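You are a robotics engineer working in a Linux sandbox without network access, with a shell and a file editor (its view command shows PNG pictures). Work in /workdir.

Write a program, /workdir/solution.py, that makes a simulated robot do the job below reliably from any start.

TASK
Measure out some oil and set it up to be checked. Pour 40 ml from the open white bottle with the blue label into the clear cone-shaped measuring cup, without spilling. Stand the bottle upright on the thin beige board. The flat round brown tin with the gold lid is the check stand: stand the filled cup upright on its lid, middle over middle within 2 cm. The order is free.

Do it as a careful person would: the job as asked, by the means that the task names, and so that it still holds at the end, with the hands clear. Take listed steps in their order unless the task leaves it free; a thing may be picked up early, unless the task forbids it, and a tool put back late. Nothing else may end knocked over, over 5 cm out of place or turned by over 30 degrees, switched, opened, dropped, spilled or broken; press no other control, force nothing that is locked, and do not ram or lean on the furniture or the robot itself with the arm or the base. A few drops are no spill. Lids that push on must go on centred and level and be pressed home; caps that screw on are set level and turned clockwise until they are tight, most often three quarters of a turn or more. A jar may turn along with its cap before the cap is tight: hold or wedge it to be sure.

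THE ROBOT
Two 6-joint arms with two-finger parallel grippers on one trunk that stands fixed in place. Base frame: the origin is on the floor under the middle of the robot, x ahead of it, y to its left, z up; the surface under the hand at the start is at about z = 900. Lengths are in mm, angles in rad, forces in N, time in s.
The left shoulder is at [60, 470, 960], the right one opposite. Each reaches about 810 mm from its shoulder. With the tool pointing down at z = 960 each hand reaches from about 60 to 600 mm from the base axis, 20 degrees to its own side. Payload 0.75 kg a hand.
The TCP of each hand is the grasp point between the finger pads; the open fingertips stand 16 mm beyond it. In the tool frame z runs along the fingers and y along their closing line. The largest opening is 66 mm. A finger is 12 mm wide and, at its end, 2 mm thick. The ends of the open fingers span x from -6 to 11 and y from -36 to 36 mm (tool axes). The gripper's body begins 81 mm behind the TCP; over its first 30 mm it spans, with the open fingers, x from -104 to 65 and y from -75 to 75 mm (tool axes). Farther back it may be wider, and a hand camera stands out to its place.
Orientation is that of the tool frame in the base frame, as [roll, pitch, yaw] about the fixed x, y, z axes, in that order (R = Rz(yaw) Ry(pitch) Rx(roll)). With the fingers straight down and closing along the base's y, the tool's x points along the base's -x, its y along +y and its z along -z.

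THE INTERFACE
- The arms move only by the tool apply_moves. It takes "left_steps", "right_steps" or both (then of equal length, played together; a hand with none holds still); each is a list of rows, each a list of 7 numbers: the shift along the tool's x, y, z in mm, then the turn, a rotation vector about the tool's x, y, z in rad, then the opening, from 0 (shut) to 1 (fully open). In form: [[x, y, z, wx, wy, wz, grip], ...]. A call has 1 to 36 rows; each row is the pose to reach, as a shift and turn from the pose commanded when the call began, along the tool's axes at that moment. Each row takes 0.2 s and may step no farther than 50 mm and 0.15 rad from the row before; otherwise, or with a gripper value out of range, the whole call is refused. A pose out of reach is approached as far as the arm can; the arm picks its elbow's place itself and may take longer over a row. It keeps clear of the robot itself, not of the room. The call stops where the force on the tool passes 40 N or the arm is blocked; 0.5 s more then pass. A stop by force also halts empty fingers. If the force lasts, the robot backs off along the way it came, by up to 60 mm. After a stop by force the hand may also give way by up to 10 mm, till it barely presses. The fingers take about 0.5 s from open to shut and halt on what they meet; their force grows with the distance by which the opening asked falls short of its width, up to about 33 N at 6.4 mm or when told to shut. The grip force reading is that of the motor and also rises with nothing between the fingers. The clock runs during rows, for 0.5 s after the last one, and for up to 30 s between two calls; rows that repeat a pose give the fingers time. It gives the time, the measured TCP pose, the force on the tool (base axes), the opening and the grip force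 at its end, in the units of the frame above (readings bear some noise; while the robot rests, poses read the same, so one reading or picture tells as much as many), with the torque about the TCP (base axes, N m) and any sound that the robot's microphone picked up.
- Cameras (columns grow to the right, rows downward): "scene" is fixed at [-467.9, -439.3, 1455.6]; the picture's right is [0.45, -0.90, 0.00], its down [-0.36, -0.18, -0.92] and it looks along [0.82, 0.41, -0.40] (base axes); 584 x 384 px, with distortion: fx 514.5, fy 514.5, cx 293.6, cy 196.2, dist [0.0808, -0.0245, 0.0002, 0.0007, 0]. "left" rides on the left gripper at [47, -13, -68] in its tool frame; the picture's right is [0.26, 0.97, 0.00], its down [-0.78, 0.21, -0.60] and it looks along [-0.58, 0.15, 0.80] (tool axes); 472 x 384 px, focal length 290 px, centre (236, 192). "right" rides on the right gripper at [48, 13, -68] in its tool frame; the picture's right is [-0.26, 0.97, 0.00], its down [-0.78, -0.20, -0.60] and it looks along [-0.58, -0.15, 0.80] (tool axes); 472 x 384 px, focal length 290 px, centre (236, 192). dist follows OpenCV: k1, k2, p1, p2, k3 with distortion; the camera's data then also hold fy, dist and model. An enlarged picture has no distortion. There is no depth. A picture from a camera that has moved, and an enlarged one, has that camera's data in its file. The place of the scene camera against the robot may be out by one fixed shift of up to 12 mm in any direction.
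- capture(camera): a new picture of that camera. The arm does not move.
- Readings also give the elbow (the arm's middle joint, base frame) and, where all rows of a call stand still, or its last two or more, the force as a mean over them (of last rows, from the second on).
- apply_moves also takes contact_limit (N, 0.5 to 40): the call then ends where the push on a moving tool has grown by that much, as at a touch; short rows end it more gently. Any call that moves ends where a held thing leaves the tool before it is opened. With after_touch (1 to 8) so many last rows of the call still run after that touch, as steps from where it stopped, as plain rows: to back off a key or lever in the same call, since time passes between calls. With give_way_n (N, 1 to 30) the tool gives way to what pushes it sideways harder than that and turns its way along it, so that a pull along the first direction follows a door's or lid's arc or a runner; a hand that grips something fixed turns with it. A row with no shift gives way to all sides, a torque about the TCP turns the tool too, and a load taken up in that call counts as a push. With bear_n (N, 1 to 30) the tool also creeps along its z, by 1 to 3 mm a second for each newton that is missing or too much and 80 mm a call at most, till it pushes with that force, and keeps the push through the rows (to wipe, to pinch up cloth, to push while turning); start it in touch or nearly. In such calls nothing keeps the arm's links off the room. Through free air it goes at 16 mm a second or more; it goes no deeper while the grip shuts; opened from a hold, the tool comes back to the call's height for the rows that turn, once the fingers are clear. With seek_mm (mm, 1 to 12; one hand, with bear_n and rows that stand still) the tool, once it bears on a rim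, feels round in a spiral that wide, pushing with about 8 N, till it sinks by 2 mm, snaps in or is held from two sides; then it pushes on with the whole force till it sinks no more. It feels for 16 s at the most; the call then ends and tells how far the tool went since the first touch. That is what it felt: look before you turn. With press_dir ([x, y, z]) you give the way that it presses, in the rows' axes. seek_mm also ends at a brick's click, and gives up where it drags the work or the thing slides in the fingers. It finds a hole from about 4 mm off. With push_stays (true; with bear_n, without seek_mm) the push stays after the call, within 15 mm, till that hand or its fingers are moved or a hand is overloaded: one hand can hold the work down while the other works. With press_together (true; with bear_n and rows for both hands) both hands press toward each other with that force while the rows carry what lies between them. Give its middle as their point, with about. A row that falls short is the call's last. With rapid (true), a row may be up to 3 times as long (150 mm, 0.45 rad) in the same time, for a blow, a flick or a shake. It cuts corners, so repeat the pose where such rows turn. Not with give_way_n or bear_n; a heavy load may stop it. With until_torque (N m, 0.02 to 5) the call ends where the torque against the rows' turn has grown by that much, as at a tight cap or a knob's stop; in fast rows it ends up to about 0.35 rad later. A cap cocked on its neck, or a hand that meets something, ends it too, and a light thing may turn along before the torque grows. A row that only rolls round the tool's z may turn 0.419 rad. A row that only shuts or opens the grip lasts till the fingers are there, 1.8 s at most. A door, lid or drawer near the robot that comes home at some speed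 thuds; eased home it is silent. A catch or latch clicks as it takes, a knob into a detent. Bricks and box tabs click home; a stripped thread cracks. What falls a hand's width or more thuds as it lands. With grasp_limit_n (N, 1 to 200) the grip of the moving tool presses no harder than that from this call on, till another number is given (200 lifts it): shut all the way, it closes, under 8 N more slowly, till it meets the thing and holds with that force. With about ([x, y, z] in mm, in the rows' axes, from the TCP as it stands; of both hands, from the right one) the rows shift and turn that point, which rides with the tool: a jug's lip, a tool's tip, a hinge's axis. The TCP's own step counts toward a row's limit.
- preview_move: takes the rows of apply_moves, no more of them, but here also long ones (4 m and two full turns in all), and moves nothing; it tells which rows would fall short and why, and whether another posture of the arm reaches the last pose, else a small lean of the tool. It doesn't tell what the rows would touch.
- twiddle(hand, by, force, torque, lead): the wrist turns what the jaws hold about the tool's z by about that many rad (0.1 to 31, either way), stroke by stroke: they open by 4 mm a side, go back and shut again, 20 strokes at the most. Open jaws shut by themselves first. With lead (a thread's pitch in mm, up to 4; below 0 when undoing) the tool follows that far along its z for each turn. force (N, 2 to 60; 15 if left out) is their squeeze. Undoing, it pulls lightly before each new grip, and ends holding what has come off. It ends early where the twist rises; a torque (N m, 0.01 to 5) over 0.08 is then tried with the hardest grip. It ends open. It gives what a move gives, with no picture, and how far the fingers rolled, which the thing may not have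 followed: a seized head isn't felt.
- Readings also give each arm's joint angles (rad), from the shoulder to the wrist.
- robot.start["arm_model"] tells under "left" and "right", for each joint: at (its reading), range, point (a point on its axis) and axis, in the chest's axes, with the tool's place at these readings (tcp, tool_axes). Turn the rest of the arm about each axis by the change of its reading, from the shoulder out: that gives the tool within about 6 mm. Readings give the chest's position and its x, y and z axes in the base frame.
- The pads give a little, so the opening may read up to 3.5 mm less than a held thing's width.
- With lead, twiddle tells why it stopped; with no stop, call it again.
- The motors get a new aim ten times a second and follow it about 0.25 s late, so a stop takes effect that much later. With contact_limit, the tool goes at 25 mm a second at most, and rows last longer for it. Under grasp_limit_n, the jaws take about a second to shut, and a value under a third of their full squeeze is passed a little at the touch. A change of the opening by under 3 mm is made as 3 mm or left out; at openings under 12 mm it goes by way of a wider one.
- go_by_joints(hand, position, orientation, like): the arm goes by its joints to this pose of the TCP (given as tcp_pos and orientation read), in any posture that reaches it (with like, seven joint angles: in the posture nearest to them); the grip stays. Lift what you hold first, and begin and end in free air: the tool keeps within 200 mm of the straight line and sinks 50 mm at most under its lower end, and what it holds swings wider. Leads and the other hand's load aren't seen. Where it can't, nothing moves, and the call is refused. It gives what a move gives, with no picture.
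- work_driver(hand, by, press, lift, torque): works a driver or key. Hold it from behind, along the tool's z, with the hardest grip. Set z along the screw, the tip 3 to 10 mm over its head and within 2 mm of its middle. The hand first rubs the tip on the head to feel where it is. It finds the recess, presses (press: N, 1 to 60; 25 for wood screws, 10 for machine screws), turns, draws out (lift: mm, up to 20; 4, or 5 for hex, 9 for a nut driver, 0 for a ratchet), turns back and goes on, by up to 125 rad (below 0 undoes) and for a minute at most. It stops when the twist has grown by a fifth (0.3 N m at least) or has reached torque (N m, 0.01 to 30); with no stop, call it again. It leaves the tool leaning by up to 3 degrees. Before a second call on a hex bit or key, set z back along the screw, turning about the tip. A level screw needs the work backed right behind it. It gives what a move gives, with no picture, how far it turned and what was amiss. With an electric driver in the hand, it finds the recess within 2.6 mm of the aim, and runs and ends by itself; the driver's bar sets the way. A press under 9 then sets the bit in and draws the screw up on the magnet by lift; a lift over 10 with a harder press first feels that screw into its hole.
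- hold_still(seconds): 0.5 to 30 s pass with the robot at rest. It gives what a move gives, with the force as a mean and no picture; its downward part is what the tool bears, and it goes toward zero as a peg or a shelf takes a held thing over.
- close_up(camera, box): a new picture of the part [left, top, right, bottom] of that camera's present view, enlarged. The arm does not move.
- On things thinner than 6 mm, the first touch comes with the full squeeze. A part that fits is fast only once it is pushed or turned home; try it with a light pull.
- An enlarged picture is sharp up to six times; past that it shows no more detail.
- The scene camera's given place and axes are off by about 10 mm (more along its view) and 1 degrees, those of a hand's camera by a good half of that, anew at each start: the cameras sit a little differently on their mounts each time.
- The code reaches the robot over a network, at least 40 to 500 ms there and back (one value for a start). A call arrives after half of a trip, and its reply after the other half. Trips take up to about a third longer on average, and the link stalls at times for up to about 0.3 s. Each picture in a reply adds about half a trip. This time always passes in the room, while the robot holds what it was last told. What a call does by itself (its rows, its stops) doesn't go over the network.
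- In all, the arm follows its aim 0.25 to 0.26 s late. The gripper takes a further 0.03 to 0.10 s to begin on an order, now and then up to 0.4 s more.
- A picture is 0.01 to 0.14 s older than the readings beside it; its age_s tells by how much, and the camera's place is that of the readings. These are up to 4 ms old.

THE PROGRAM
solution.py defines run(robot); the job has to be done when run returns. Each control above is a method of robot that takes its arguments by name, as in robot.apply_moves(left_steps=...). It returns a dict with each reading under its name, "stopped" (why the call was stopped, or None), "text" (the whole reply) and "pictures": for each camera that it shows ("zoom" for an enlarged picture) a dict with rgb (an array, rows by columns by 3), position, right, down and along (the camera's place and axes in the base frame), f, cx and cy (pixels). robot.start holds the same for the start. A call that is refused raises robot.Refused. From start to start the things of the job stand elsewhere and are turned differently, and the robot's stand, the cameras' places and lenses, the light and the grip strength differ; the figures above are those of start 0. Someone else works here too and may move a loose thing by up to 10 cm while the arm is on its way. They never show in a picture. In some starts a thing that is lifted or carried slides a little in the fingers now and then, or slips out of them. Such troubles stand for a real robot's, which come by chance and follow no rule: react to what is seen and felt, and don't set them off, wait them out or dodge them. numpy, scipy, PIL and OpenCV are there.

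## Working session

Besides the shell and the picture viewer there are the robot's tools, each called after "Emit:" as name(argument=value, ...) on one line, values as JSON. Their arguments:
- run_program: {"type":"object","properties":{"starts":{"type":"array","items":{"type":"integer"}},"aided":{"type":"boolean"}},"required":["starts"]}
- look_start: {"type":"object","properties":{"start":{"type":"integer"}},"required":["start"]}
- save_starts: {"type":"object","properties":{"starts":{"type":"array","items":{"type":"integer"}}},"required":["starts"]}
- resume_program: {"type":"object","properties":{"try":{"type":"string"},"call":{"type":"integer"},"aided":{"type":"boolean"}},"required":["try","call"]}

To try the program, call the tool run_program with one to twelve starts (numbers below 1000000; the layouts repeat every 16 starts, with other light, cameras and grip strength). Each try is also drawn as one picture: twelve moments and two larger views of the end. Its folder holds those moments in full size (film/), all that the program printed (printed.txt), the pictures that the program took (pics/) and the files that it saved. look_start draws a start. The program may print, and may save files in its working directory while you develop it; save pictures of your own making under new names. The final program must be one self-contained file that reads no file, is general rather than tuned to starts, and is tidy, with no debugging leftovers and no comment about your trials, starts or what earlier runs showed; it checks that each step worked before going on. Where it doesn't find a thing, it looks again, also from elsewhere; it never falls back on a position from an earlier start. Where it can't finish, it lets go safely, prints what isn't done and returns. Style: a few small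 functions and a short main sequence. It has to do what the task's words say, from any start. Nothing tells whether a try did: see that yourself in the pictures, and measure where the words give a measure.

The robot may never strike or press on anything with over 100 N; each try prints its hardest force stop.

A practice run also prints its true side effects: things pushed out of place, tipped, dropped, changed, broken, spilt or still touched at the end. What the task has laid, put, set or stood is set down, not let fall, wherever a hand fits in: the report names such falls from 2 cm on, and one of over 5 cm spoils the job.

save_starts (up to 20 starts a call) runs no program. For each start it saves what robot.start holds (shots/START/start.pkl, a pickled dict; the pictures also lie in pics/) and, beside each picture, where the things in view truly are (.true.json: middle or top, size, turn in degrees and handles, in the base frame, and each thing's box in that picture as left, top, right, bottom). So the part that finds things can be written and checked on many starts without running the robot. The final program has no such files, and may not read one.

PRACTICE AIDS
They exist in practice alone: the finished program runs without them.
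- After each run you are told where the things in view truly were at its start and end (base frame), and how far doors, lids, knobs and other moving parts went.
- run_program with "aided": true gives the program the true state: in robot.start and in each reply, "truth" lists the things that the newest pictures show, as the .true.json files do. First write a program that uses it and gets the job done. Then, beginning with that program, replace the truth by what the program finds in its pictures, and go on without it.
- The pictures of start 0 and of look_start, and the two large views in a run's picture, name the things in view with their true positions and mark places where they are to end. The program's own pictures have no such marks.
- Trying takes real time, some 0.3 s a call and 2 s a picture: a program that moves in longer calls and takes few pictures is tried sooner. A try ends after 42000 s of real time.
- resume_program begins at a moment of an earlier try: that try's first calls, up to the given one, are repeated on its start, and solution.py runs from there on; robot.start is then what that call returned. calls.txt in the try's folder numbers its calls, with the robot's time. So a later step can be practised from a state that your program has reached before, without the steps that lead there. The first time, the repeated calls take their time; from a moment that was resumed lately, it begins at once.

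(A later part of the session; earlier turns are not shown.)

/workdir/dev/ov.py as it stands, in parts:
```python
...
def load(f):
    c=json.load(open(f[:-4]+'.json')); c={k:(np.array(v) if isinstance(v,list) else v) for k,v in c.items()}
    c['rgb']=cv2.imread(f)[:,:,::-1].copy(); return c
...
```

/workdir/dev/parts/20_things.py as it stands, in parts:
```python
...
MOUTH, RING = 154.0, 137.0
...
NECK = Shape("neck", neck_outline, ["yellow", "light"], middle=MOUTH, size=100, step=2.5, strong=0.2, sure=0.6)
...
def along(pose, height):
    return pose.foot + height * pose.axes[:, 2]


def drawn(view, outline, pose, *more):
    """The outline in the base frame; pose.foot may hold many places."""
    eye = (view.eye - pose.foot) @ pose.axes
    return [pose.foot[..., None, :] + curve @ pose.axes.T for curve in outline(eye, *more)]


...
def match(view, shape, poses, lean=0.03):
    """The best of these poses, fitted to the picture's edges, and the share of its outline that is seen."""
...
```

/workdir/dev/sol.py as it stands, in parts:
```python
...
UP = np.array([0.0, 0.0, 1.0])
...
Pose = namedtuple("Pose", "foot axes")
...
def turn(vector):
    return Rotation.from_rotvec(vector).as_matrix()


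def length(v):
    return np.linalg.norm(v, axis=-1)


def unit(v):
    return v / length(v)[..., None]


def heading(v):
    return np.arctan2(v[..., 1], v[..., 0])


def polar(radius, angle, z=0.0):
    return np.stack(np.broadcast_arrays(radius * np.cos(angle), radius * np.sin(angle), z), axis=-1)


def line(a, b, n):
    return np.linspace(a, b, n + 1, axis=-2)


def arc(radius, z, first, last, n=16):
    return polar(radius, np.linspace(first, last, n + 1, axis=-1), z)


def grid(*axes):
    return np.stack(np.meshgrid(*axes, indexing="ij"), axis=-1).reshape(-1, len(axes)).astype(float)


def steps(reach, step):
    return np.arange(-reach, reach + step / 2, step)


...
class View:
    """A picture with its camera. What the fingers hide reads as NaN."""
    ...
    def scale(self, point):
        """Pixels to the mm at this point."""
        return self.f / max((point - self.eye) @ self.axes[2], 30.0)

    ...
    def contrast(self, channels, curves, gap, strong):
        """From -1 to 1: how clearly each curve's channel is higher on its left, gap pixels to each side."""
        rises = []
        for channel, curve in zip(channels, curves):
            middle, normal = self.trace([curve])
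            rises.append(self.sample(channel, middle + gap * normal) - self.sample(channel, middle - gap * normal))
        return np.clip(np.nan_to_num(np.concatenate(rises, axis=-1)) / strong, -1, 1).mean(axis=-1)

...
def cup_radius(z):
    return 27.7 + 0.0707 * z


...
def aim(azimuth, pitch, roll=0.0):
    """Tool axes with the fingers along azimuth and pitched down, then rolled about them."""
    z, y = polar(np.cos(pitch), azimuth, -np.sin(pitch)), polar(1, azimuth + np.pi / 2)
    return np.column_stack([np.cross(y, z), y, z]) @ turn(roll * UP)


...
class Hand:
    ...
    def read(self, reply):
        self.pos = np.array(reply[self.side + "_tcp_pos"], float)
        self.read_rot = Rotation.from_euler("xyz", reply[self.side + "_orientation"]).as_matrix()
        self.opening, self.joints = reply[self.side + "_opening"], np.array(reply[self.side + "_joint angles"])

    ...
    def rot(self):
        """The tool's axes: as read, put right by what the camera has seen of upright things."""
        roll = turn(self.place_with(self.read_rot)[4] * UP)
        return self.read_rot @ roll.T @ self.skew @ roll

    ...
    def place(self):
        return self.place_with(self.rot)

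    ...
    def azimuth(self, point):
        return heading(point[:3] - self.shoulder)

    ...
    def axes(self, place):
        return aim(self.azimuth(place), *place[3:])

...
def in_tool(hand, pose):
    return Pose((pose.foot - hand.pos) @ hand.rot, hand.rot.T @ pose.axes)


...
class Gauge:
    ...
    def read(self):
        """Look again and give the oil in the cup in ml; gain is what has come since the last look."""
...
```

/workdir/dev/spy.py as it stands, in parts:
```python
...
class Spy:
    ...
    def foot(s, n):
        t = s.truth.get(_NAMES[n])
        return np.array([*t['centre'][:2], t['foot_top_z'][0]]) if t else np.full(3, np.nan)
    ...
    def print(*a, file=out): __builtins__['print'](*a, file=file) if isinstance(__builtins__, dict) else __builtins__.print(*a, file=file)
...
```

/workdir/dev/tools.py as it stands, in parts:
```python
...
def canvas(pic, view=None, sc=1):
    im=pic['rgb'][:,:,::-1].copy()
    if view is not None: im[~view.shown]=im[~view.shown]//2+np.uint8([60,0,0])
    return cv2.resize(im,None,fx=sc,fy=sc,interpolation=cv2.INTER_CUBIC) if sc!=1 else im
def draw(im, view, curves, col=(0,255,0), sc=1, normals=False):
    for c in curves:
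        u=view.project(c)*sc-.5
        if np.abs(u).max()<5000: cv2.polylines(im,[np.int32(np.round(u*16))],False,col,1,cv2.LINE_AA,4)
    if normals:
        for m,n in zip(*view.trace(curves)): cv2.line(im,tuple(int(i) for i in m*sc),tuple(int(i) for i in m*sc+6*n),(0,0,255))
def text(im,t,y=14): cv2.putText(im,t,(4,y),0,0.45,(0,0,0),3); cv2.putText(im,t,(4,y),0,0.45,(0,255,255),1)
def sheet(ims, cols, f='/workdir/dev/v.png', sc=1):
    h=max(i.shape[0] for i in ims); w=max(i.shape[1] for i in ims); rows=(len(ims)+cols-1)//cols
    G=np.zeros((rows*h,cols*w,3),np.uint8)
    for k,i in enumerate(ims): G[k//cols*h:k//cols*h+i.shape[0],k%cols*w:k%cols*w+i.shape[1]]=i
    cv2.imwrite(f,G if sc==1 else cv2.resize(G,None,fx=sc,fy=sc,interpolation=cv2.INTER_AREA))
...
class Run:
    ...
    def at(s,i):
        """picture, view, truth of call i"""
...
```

View /workdir/dev/v.png

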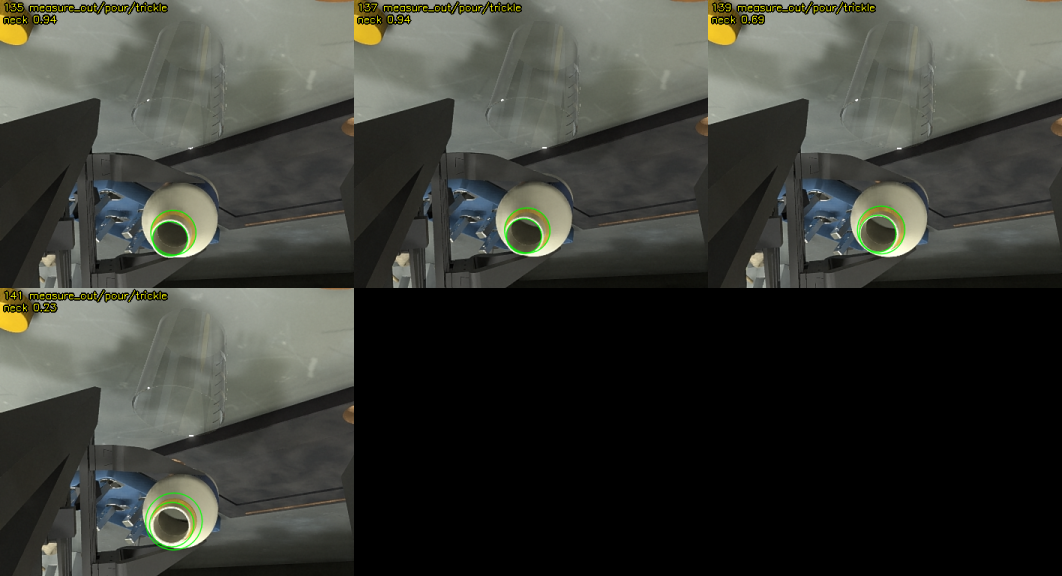

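```bash
cd /workdir/dev; cat > neckvar.py <<'E'
from tools import *
from multiprocessing import Pool
S=pickle.load(open('neckall.pkl','rb'))
# reference axes: bottle in tool frame from good fits
for n in {d['run'] for d in S}:
    D=[d for d in S if d['run']==n]; G=[d for d in D if d['share']>.75]
    for d in D:
        g=min(G,key=lambda g:abs(g['i']-d['i'])); 
        d['ref']=d['pos']+d['rot']@g['rot'].T@(along(g['fit'],MOUTH)-g['pos']); d['refax']=d['rot']@g['rot'].T@g['fit'].axes
S=[d for k,d in enumerate(S) if k%6==0 or d['share']<.79 or (d['run']=='024_start26' and 130<d['i']<142) or (d['run']=='024_start12' and d['i']>104)]
def mk(step,reach=18,dstep=9,sh=NECK,multi=False):
    sh=sh._replace(step=step)
    def f(v,near,axes):
        ray=unit(near+MOUTH*axes[:,2]-v.eye)
        if multi:
            return max((match(v,sh,[Pose(near+d*ray+grid(steps(reach,step),steps(reach,step))@v.axes[:2],axes)],lean=.05) for d in steps(reach,dstep)),key=lambda r:r[1])
        feet=near+grid(steps(reach,step),steps(reach,step),steps(reach,dstep))@[*v.axes[:2],ray]
        return match(v,sh,[Pose(feet,axes)],lean=.05)
    return f
V={'2.5':mk(2.5),'1.8':mk(1.8),'1.5':mk(1.5),'1.2':mk(1.2)}
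def one(d):
    v=View(d['pic'],d['eye'],d['axes'],d['hidden'],d['bal']); o=[]
    for n,f in V.items():
        r=np.random.default_rng(d['i']); q=[]
        for k in range(3):
            ax=turn(r.normal(size=3)*.035)@d['refax']; near=d['ref']+r.uniform(-10,10,3)-MOUTH*ax[:,2]
            t=time.process_time(); p,s=f(v,near,ax); q.append((length(along(p,MOUTH)-d['ref']),s,time.process_time()-t))
        o.append(q)
    return o
if __name__=='__main__':
    with Pool(2) as P: O=np.array(P.map(one,S))
    print(len(S))
    for m,n in enumerate(V):
        e,s,t=O[:,m].reshape(-1,3).T; ok=e<6
        print(n,'t %.2f'%t.mean(),'bad',(~ok).sum(),'err med %.1f p95 %.1f'%(np.median(e),np.percentile(e,95)),'good shares',np.percentile(s[ok],[0,1,5,50]),'bad shares',np.sort(s[~ok])[::-1][:8])
        print('   ',[(S[j]['run'][4:],S[j]['i'],int(O[j,m,:,0].max())) for j in range(len(S)) if O[j,m,:,0].max()>6][:14])
E
time python neckvar.py
```

```text
193
2.5 t 0.04 bad 124 err med 0.1 p95 9.8 good shares [0.73 0.73 0.77 0.83] bad shares [1.   0.92 0.92 0.92 0.89 0.89 0.89 0.88]
    [('start13', 56, 8), ('start13', 68, 8), ('start13', 80, 8), ('start13', 92, 8), ('start13', 104, 8), ('start13', 116, 8), ('start13', 128, 7), ('start13', 140, 7), ('start13', 152, 7), ('start2', 49, 7), ('start2', 61, 8), ('start2', 73, 8), ('start2', 85, 8), ('start2', 97, 8)]
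1.8 t 0.05 bad 123 err med 0.1 p95 9.8 good shares [0.73 0.73 0.77 0.83] bad shares [1.   0.92 0.92 0.92 0.89 0.89 0.89 0.88]
    [('start13', 56, 8), ('start13', 68, 8), ('start13', 80, 8), ('start13', 92, 8), ('start13', 104, 8), ('start13', 116, 8), ('start13', 128, 7), ('start13', 140, 7), ('start13', 152, 7), ('start2', 49, 7), ('start2', 61, 8), ('start2', 73, 8), ('start2', 85, 8), ('start2', 97, 8)]
1.5 t 0.06 bad 123 err med 0.1 p95 9.8 good shares [0.73 0.73 0.77 0.83] bad shares [1.   1.   0.92 0.92 0.92 0.89 0.89 0.89]
    [('start13', 56, 8), ('start13', 68, 8), ('start13', 80, 8), ('start13', 92, 8), ('start13', 104, 8), ('start13', 116, 8), ('start13', 128, 7), ('start13', 140, 7), ('start13', 152, 7), ('start2', 49, 7), ('start2', 61, 8), ('start2', 73, 8), ('start2', 85, 8), ('start2', 97, 8)]
1.2 t 0.07 bad 123 err med 0.1 p95 9.9 good shares [0.73 0.73 0.76 0.83] bad shares [1.   1.   0.92 0.92 0.92 0.89 0.89 0.89]
    [('start13', 56, 8), ('start13', 68, 8), ('start13', 80, 8), ('start13', 92, 8), ('start13', 104, 8), ('start13', 116, 8), ('start13', 128, 7), ('start13', 140, 7), ('start13', 152, 7), ('start2', 49, 7), ('start2', 61, 8), ('start2', 73, 8), ('start2', 85, 8), ('start2', 97, 8)]
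real	1m9.376s
user	2m11.810s
sys	0m1.104s
```

```bash
cd /workdir/dev; sed -i "s/^S=\[d for k,d in enumerate(S) if k%6==0/S=[d for d in S if d['run']>'021']\nS=[d for k,d in enumerate(S) if k%6==0/" neckvar.py; time python neckvar.py
```

```text
151
2.5 t 0.04 bad 16 err med 0.1 p95 5.2 good shares [0.73 0.73 0.77 0.83] bad shares [1.   0.95 0.83 0.8  0.8  0.8  0.8  0.8 ]
    [('start5', 92, 7), ('start6', 48, 6), ('start11', 98, 28), ('start11', 110, 8), ('start12', 52, 9), ('start12', 126, 7), ('start12', 128, 7), ('start14', 92, 7)]
1.8 t 0.05 bad 12 err med 0.1 p95 5.1 good shares [0.73 0.73 0.77 0.83] bad shares [0.94 0.8  0.8  0.8  0.8  0.8  0.8  0.77]
    [('start5', 92, 15), ('start6', 48, 6), ('start12', 52, 9), ('start12', 126, 7), ('start12', 128, 7)]
1.5 t 0.06 bad 11 err med 0.1 p95 5.0 good shares [0.73 0.73 0.77 0.83] bad shares [0.94 0.81 0.8  0.8  0.8  0.8  0.8  0.77]
    [('start5', 92, 26), ('start6', 48, 6), ('start12', 52, 9), ('start12', 126, 7), ('start12', 128, 7)]
1.2 t 0.07 bad 11 err med 0.1 p95 5.1 good shares [0.73 0.73 0.77 0.83] bad shares [0.89 0.8  0.8  0.8  0.8  0.8  0.8  0.77]
    [('start5', 92, 9), ('start6', 48, 6), ('start12', 52, 9), ('start12', 126, 7), ('start12', 128, 7)]
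real	0m52.137s
user	1m39.902s
sys	0m2.882s
```

```bash
cd /workdir/dev; cat > neckall.py <<'E'
from tools import *
out=[]
for d in sorted(glob.glob('/workdir/runs/02[124]_start*')):
    n=d.split('/')[-1]; R=Run(n)
    for i,e in enumerate(R.log):
        if 'check_hold' in e['tag'] and e.get('fits') and e['fits'][0][0]=='bottle':
            R.at(i); load=in_tool(R.H['right'],Pose(*e['fits'][0][1]))
        f=[x for x in e.get('fits',[]) if x[0]=='neck']
        if not f: continue
        pic,v,T=R.at(i); h=R.hand; p=Pose(*f[0][1])
        hidden=[h.pos+q@h.rot.T for q in h.fingers if h.grip==1]
        r=R.H['right']
        out.append(dict(run=n,i=i,tag=e['tag'],pic=pic,eye=v.eye,axes=v.axes,hidden=hidden,bal=h.balance,fit=p,share=f[0][2],ought=along(p,MOUTH)+e['miss'][:3] if 'miss' in e else None,rot=r.rot.copy(),pos=r.pos.copy(),held=r.rot@load.axes,roll=np.degrees(r.place[4])))
pickle.dump(out,open('neckall.pkl','wb')); print(len(out))
for n in sorted({d['run'] for d in out}):
    D=[d for d in out if d['run']==n and d['share']>.75]
    print(n,'fit vs held axis deg',np.percentile([np.degrees(np.arccos(min(d['fit'].axes[:,2]@d['held'][:,2],1))) for d in D],[5,50,95]))
E
python neckall.py; cat > t.py <<'E'
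from tools import *
S=pickle.load(open('neckall.pkl','rb'))
for d in S:
    if (d['run'],d['i']) in [('024_start12',112),('024_start12',114),('024_start26',137),('024_start26',139)]:
        v=View(d['pic'],d['eye'],d['axes'],d['hidden'],d['bal']); axes=d['held']; near=d['ought']-MOUTH*axes[:,2]
        for step in 2.5,1.5,1.2:
            g=grid(steps(18,step),steps(18,step),steps(18,9)); feet=near+g@v.axes
            sc=v.contrast([v.yellow,v.light],drawn(v,neck_outline,Pose(feet,axes)),.8*step*v.scale(d['ought']),.2)
            p,s=match(v,NECK._replace(step=step),[Pose(feet,axes)],lean=.05)
            print(d['run'],d['i'],step,g[sc.argmax()],sc.max().round(2),'->',(along(p,MOUTH)-d['ought'])@v.axes.T,s, 'px/mm %.1f'%v.scale(d['ought']))
E
python t.py
```

```text
715
021_start0 fit vs held axis deg [4.04 4.84 7.83]
021_start4 fit vs held axis deg [2.58 3.4  4.64]
021_start5 fit vs held axis deg [0.39 1.27 4.43]
021_start6 fit vs held axis deg [2.96 3.53 4.1 ]
022_start0 fit vs held axis deg [3.58 4.9  7.78]
022_start11 fit vs held axis deg [ 7.99 10.67 10.96]
022_start8 fit vs held axis deg [0.21 1.91 3.29]
022_start9 fit vs held axis deg [4.76 7.04 7.9 ]
024_start10 fit vs held axis deg [4.31 6.57 7.72]
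024_start12 fit vs held axis deg [8.06 8.34 8.8 ]
024_start14 fit vs held axis deg [0.13 2.72 4.31]
024_start15 fit vs held axis deg [3.28 4.1  4.43]
024_start26 fit vs held axis deg [5.48 7.32 9.17]
024_start12 112 2.5 [ 4.5 -3.  -9. ] 0.77 -> [ 2.22 -2.57 -0.78] 0.828125 px/mm 2.0
024_start12 112 1.5 [ 4.5 -3.  -9. ] 0.57 -> [ 2.23 -2.57 -0.91] 0.796875 px/mm 2.0
024_start12 112 1.2 [ 3.6 -3.6 -9. ] 0.57 -> [  7.64  -4.39 -32.48] 0.484375 px/mm 2.0
024_start12 114 2.5 [ 4.5 -3.  -9. ] 0.78 -> [ 13.12  -7.5  -58.89] 0.453125 px/mm 2.0
024_start12 114 1.5 [ 4.5 -3.  -9. ] 0.56 -> [ 12.47  -6.82 -54.96] 0.421875 px/mm 2.0
024_start12 114 1.2 [ 3.6 -2.4  0. ] 0.5 -> [  7.53  -3.82 -32.45] 0.484375 px/mm 2.0
024_start26 137 2.5 [2. 2. 0.] 0.68 -> [ 1.98  2.38 -4.36] 0.9375 px/mm 2.1
024_start26 137 1.5 [ 1.5 -1.5 -9. ] 0.6 -> [ 1.99  2.36 -4.48] 0.9375 px/mm 2.1
024_start26 137 1.2 [  2.4  -2.4 -18. ] 0.59 -> [ 2.19  1.95 -6.42] 0.90625 px/mm 2.1
024_start26 139 2.5 [-0.5  2.   9. ] 0.75 -> [  1.94   0.01 -15.28] 0.6875 px/mm 2.1
024_start26 139 1.5 [0. 3. 9.] 0.65 -> [ 1.38  1.84 -5.61] 0.921875 px/mm 2.1
024_start26 139 1.2 [-0.  -1.2 -9. ] 0.58 -> [ 1.39  1.84 -5.69] 0.953125 px/mm 2.1
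```

```bash
cd /workdir/dev; python - <<'E'
from tools import *
R=Run('024_start12')
for i,e in enumerate(R.log[100:165],100):
    T={t['name']:t for t in e['r'].get('truth',[])}; b=T.get('oil bottle')
    if 'right_tcp_pos' in e['r'] and (i>124 or i%8==1): print(i,e['tag'],e['r']['right_tcp_pos'],e['r']['right_opening'],e['r']['right_wrist_force'],b and (b['centre'],b['tilt'],b['foot_top_z']), list(e['r']['pictures']))
E
```

```text
105 measure_out/pour/trickle/steer [527.7, 34.7, 1002.9] 53.9 [-5.8, -4.3, -0.1] ([524.0, 30.0, 1004.0], 69, [938.0, 1070.0]) []
113 measure_out/pour/trickle/steer [527.6, 34.7, 1002.2] 53.9 [1.0, -0.3, -0.7] ([524.0, 31.0, 1004.0], 73, [942.0, 1066.0]) []
121 measure_out/pour/trickle/steer [570.5, -10.9, 979.2] 53.9 [2.3, 2.0, 4.3] ([566.0, -15.0, 982.0], 77, [924.0, 1040.0]) []
125 measure_out/pour/trickle/steer [579.7, -20.7, 967.0] 53.9 [-7.2, -6.1, 3.0] ([576.0, -25.0, 970.0], 78, [915.0, 1026.0]) []
127 measure_out/pour/trickle/steer [583.8, -23.4, 963.4] 53.9 [-15.8, -12.3, 1.9] ([580.0, -28.0, 967.0], 79, [912.0, 1021.0]) []
129 measure_out/pour/trickle/steer [587.6, -25.6, 963.1] 53.9 [-15.3, -11.9, 0.3] ([584.0, -30.0, 967.0], 80, [914.0, 1020.0]) []
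131 measure_out/pour [596.9, -29.8, 985.0] 54.2 [-0.3, -4.6, 9.7] ([591.0, -34.0, 984.0], 52, [902.0, 1065.0]) []
132 measure_out/pour/go [570.2, -46.3, 998.1] 54.2 [10.7, 7.7, 4.2] ([558.0, -45.0, 990.0], 43, [904.0, 1076.0]) []
133 let_go/release/squeeze [569.7, -46.2, 998.0] 53.9 [12.8, 7.9, 4.7] ([558.0, -45.0, 990.0], 44, [904.0, 1076.0]) []
134 let_go/release/go [569.5, -46.5, 998.1] 53.9 [11.4, 6.3, 4.2] ([558.0, -45.0, 990.0], 44, [904.0, 1076.0]) []
135 let_go/release/go [569.4, -46.6, 998.2] 53.9 [10.8, 5.6, 4.0] ([558.0, -45.0, 990.0], 44, [904.0, 1076.0]) []
136 let_go/rest/swing [569.3, -46.7, 998.2] 53.9 [9.6, 5.8, 4.3] ([558.0, -45.0, 990.0], 44, [904.0, 1076.0]) []
137 let_go/carry/go [568.4, -47.2, 999.0] 53.9 [5.7, 0.3, -4.6] ([557.0, -46.0, 991.0], 42, [904.0, 1078.0]) []
138 let_go/carry/go [566.6, -42.2, 1002.8] 53.9 [0.9, -1.0, -11.6] ([555.0, -41.0, 995.0], 42, [908.0, 1082.0]) []
139 let_go/carry/go [569.8, -43.8, 1017.7] 53.9 [2.0, 1.5, -9.4] ([558.0, -42.0, 1009.0], 43, [923.0, 1096.0]) []
140 let_go/carry/go [429.5, -163.1, 1048.4] 53.9 [13.3, 8.9, -5.5] ([418.0, -162.0, 1040.0], 46, [956.0, 1125.0]) []
141 let_go/carry/go [423.9, -165.6, 1039.4] 53.9 [1.3, -0.4, 4.4] ([413.0, -164.0, 1031.0], 47, [947.0, 1116.0]) []
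142 let_go/carry/go [421.3, -158.6, 1019.5] 53.9 [-5.4, -6.3, 0.6] ([410.0, -157.0, 1012.0], 44, [926.0, 1097.0]) []
143 let_go/lower [421.6, -157.4, 1016.4] 53.9 [-1.2, -1.5, 4.1] ([410.0, -156.0, 1009.0], 44, [923.0, 1095.0]) []
144 let_go/lower [421.9, -157.1, 1014.0] 53.9 [1.4, 0.6, 6.0] ([410.0, -156.0, 1006.0], 44, [920.0, 1092.0]) []
145 let_go/lower [422.4, -156.9, 1009.1] 53.9 [1.4, 1.3, 5.8] ([411.0, -156.0, 1001.0], 44, [915.0, 1087.0]) []
146 let_go/lower [421.8, -157.1, 1005.3] 53.9 [0.1, 0.3, 5.4] ([410.0, -156.0, 997.0], 44, [912.0, 1083.0]) []
147 let_go/lower [421.0, -157.2, 1001.2] 53.9 [0.3, 1.8, 6.2] ([410.0, -156.0, 993.0], 44, [907.0, 1079.0]) []
148 let_go/lower [421.7, -156.8, 997.5] 53.9 [0.6, 1.4, 6.7] ([410.0, -156.0, 990.0], 44, [904.0, 1075.0]) []
149 let_go/lower [421.9, -156.6, 994.0] 53.9 [2.5, -0.2, 5.3] ([410.0, -156.0, 986.0], 44, [900.0, 1072.0]) []
150 let_go/lower [421.9, -156.6, 989.1] 53.9 [0.9, 1.0, 5.7] ([410.0, -155.0, 981.0], 44, [895.0, 1067.0]) []
151 let_go/lower [421.6, -156.8, 985.6] 53.9 [2.5, 1.5, 6.8] ([410.0, -156.0, 978.0], 44, [892.0, 1063.0]) []
152 let_go/lower [422.1, -156.8, 982.7] 53.9 [0.8, 2.2, 6.3] ([410.0, -155.0, 975.0], 44, [889.0, 1060.0]) []
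153 let_go/lower [422.6, -156.3, 982.4] 53.9 [0.5, -0.5, 8.4] ([411.0, -155.0, 974.0], 45, [889.0, 1060.0]) []
154 let_go/lower [423.2, -155.6, 982.0] 53.9 [-0.5, -0.7, 10.6] ([411.0, -154.0, 974.0], 45, [889.0, 1059.0]) []
155 let_go/lower [422.8, -155.7, 982.1] 53.9 [2.0, 0.2, -2.1] ([411.0, -154.0, 974.0], 45, [889.0, 1059.0]) []
156 let_go/release/squeeze [421.8, -155.2, 980.0] 66.1 [2.2, 4.0, 0.3] ([411.0, -155.0, 974.0], 45, [888.0, 1059.0]) []
157 let_go/release/go [367.1, -204.4, 993.1] 66.1 [10.9, 7.2, -7.6] ([431.0, -209.0, 930.0], 90, [888.0, 972.0]) []
158 let_go/release/go [368.5, -203.3, 1143.3] 66.1 [1.3, 1.9, -8.6] ([431.0, -209.0, 930.0], 90, [888.0, 972.0]) []
159 let_go/rest/swing [313.8, -469.6, 1170.4] 66.1 [2.7, 1.7, -8.2] ([431.0, -209.0, 930.0], 90, [888.0, 972.0]) []
160 measure_out/rest/swing [313.5, -469.7, 1170.8] 66.1 [3.0, 1.0, -6.8] ([431.0, -209.0, 930.0], 90, [888.0, 972.0]) []
161 measure_out/rest/swing [313.5, -469.8, 1171.0] 66.1 [3.5, 1.2, -5.6] ([431.0, -209.0, 930.0], 90, [888.0, 972.0]) []
162 measure_out/find/go [242.1, -430.0, 1091.7] 66.1 [6.5, 0.1, 7.7] ([431.0, -209.0, 930.0], 90, [888.0, 972.0]) []
164 measure_out/find/go [241.2, -429.8, 1090.2] 66.1 [6.1, -0.1, 6.2] ([431.0, -209.0, 930.0], 90, [888.0, 972.0]) []
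```

```bash
cd /workdir/dev; cat > clear.py <<'E'
import sys; from tools import *
np.set_printoptions(precision=0)
for d in sorted(sum([glob.glob(f'/workdir/runs/{a}*') for a in sys.argv[1:]],[])):
    n=d.split('/')[-1]; R=Run(n); low=[]; lips=[]; T={}
    for i,e in enumerate(R.log):
        T.update({t['name']:t for t in e['r'].get('truth',[])}); b=T.get('oil bottle')
        if '/pour' not in e['tag'] or not b: continue
        t=np.radians(b['tilt']); 
        if b['tilt']>20: low.append(b['centre'][2]-79*np.cos(t)-30*np.sin(t)-900)
        if 'right_tcp_pos' in e['r']: R.H['right'].read(e['r'])
        if b['tilt']>78:
            h=R.H['right']; c=foot(T,'cup'); A=aim(h.azimuth(c),0)[:,[2,1,0]]*[1,1,-1]
            f=[x for x in e.get('fits',[]) if x[0]=='neck']
            if f: lips.append((np.array(b['centre'])+75*polar(np.sin(t),heading(f[0][1][1][:,2]),np.cos(t))-13*UP-c-75*UP)@A)
    if lips: print(n,'base clearance min %.0f'%min(low),'lip rel. rim centre (ahead,left,up) min',np.min(lips,0),'max',np.max(lips,0))
E
python clear.py 021 022 024
```

```text
021_start0 base clearance min 41 lip rel. rim centre (ahead,left,up) min [ 7. -1. 43.] max [10.  3. 46.]
021_start4 base clearance min 29 lip rel. rim centre (ahead,left,up) min [ 11. -17.  32.] max [ 14. -15.  42.]
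021_start5 base clearance min 29 lip rel. rim centre (ahead,left,up) min [  5. -13.  30.] max [ 7. -8. 44.]
021_start6 base clearance min 37 lip rel. rim centre (ahead,left,up) min [14. -1. 38.] max [17.  2. 50.]
022_start0 base clearance min 47 lip rel. rim centre (ahead,left,up) min [ 9.  2. 45.] max [12.  5. 48.]
022_start11 base clearance min 38 lip rel. rim centre (ahead,left,up) min [13. -3. 39.] max [15. -2. 50.]
022_start8 base clearance min 27 lip rel. rim centre (ahead,left,up) min [ 11. -14.  29.] max [ 14. -12.  38.]
022_start9 base clearance min 35 lip rel. rim centre (ahead,left,up) min [ 7.  4. 35.] max [10.  6. 48.]
024_start10 base clearance min 30 lip rel. rim centre (ahead,left,up) min [ 2.  0. 31.] max [ 5.  3. 44.]
024_start12 base clearance min 12 lip rel. rim centre (ahead,left,up) min [   7. -103.   -8.] max [ 15. -98.  -7.]
024_start14 base clearance min 11 lip rel. rim centre (ahead,left,up) min [  5. -23.  15.] max [  7. -22.  25.]
024_start15 base clearance min 27 lip rel. rim centre (ahead,left,up) min [  6. -16.  28.] max [  9. -14.  39.]
024_start26 base clearance min 18 lip rel. rim centre (ahead,left,up) min [ -2. -12.  18.] max [ 2. -9. 31.]
```

```bash
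cd /workdir/dev; cat > t.py <<'E'
from tools import *
S=pickle.load(open('oilall.pkl','rb')); ims=[]
for n in '021_start6','022_start11','021_start4','024_start14','024_start26','022_start0':
    D=[d for d in S if d['run']==n and d['vol'] and not d['rest']]; d=D[len(D)//2]
    v=View(d['pic'],d['eye'],d['axes'],d['hidden'],d['bal']); cup=Pose(*d['cup']); im=canvas(d['pic'])
    draw(im,v,[cup.foot+arc(cup_radius(z),z,0,2*np.pi,40)@cup.axes.T for z in (0,75)]+[line(cup.foot,cup.foot+122*UP,2)],(0,200,0))
    text(im,f"{n} {d['i']}"); ims.append(im[:,70:400])
sheet(ims,3)
E
python t.py
```

```text
(no output)
```

View /workdir/dev/v.png

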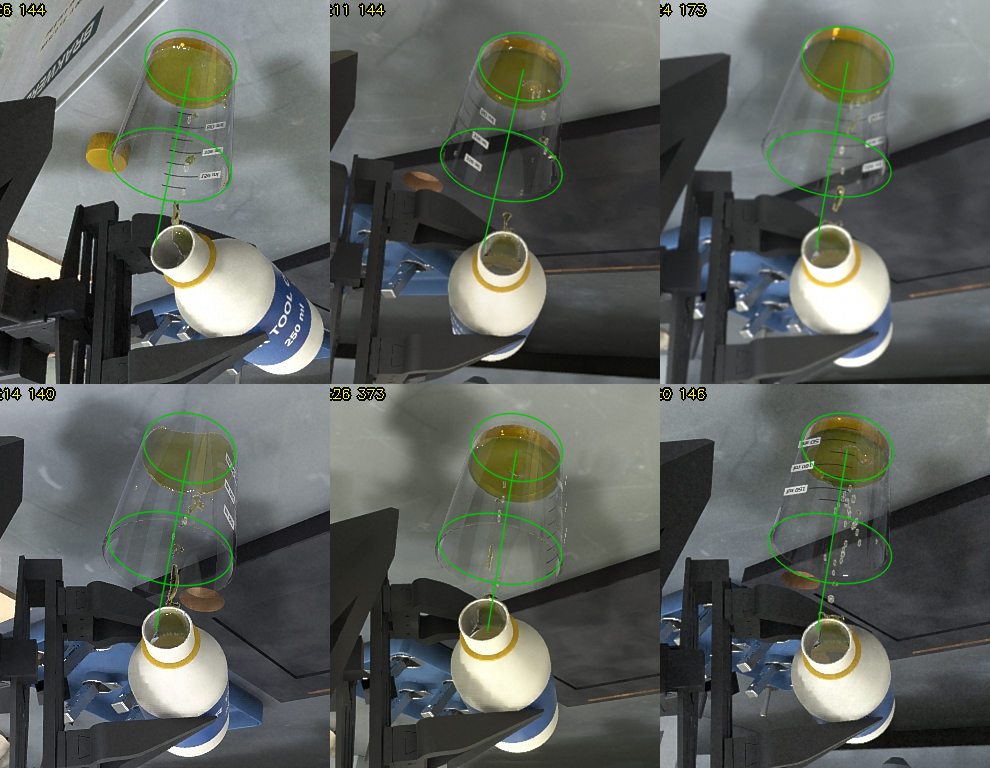

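```bash
cd /workdir/dev; cat > neckvar.py <<'E'
from tools import *
from multiprocessing import Pool
S=pickle.load(open('neckall.pkl','rb'))
for n in {d['run'] for d in S}:
    D=[d for d in S if d['run']==n]; G=[d for d in D if d['share']>.75]
    for d in D:
        g=min(G,key=lambda g:abs(g['i']-d['i'])); 
        d['ref']=d['pos']+d['rot']@g['rot'].T@(along(g['fit'],MOUTH)-g['pos'])
S=[d for k,d in enumerate(S) if k%5==0 or d['share']<.79 or (d['run']=='024_start26' and 130<d['i']<142) or (d['run']=='024_start12' and d['i']>104)]
def mk(step,L,dl,lean,reach=15,dstep=15):
    sh=NECK._replace(step=step)
    def f(v,near,axes):
        mouths=near+grid(steps(reach,step),steps(reach,step),steps(reach,dstep))@v.axes
        A=[turn(l@v.axes[:2])@axes for l in grid(steps(L,dl),steps(L,dl))]
        return match(v,sh,[Pose(mouths-MOUTH*a[:,2],a) for a in A],lean=lean)
    return f
V={'old':mk(2.5,0,1,.05,18,9),'9':mk(2.5,.12,.12,.08),'9f':mk(2,.12,.12,.08,14,14),'9g':mk(1.5,.12,.12,.08),'9w':mk(2,.14,.14,.15,14,14)}
def one(d):
    v=View(d['pic'],d['eye'],d['axes'],d['hidden'],d['bal']); o=[]
    for n,f in V.items():
        r=np.random.default_rng(d['i']); q=[]
        for k in range(3):
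            ax=turn(r.normal(size=3)*.03)@d['held']; near=d['ref']+r.uniform(-8,8,3)
            t=time.process_time(); p,s=f(v,near,ax); q.append((length(along(p,MOUTH)-d['ref']),s,time.process_time()-t))
        o.append(q)
    return o
if __name__=='__main__':
    with Pool(2) as P: O=np.array(P.map(one,S))
    print(len(S))
    for m,n in enumerate(V):
        e,s,t=O[:,m].reshape(-1,3).T; ok=e<10
        print(n,'t %.2f'%t.mean(),'bad',(~ok).sum(),'err med %.1f p95 %.1f'%(np.median(e),np.percentile(e,95)),'good shares',np.percentile(s[ok],[0,1,5,50]),'bad shares',np.sort(s[~ok])[::-1][:8])
        print('   ',[(S[j]['run'][4:],S[j]['i'],int(O[j,m,:,0].max())) for j in range(len(S)) if O[j,m,:,0].max()>10][:14])
E
time python neckvar.py
```

```text
177
old t 0.04 bad 16 err med 0.1 p95 7.3 good shares [0.61 0.73 0.77 0.83] bad shares [0.75 0.75 0.75 0.55 0.52 0.45 0.45 0.45]
    [('start0', 102, 54), ('start12', 52, 10), ('start12', 100, 53), ('start12', 108, 61), ('start12', 112, 61), ('start12', 114, 61), ('start12', 116, 66), ('start26', 131, 34), ('start26', 137, 64), ('start26', 139, 49)]
9 t 0.07 bad 4 err med 0.1 p95 5.0 good shares [0.73 0.73 0.77 0.83] bad shares [0.77 0.75 0.75 0.64]
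    [('start12', 52, 10), ('start26', 135, 17)]
9f t 0.08 bad 6 err med 0.1 p95 5.2 good shares [0.72 0.73 0.77 0.83] bad shares [0.84 0.77 0.75 0.75 0.53 0.42]
    [('start12', 52, 10), ('start12', 114, 18), ('start12', 118, 65), ('start14', 108, 12)]
9g t 0.12 bad 4 err med 0.1 p95 5.0 good shares [0.73 0.74 0.77 0.83] bad shares [0.75 0.75 0.75 0.34]
    [('start5', 120, 63), ('start12', 52, 10)]
9w t 0.08 bad 5 err med 0.1 p95 5.1 good shares [0.7  0.73 0.77 0.83] bad shares [0.75 0.75 0.75 0.52 0.38]
    [('start4', 133, 32), ('start12', 52, 10), ('start14', 108, 48)]
real	1m54.483s
user	3m37.845s
sys	0m0.534s
```

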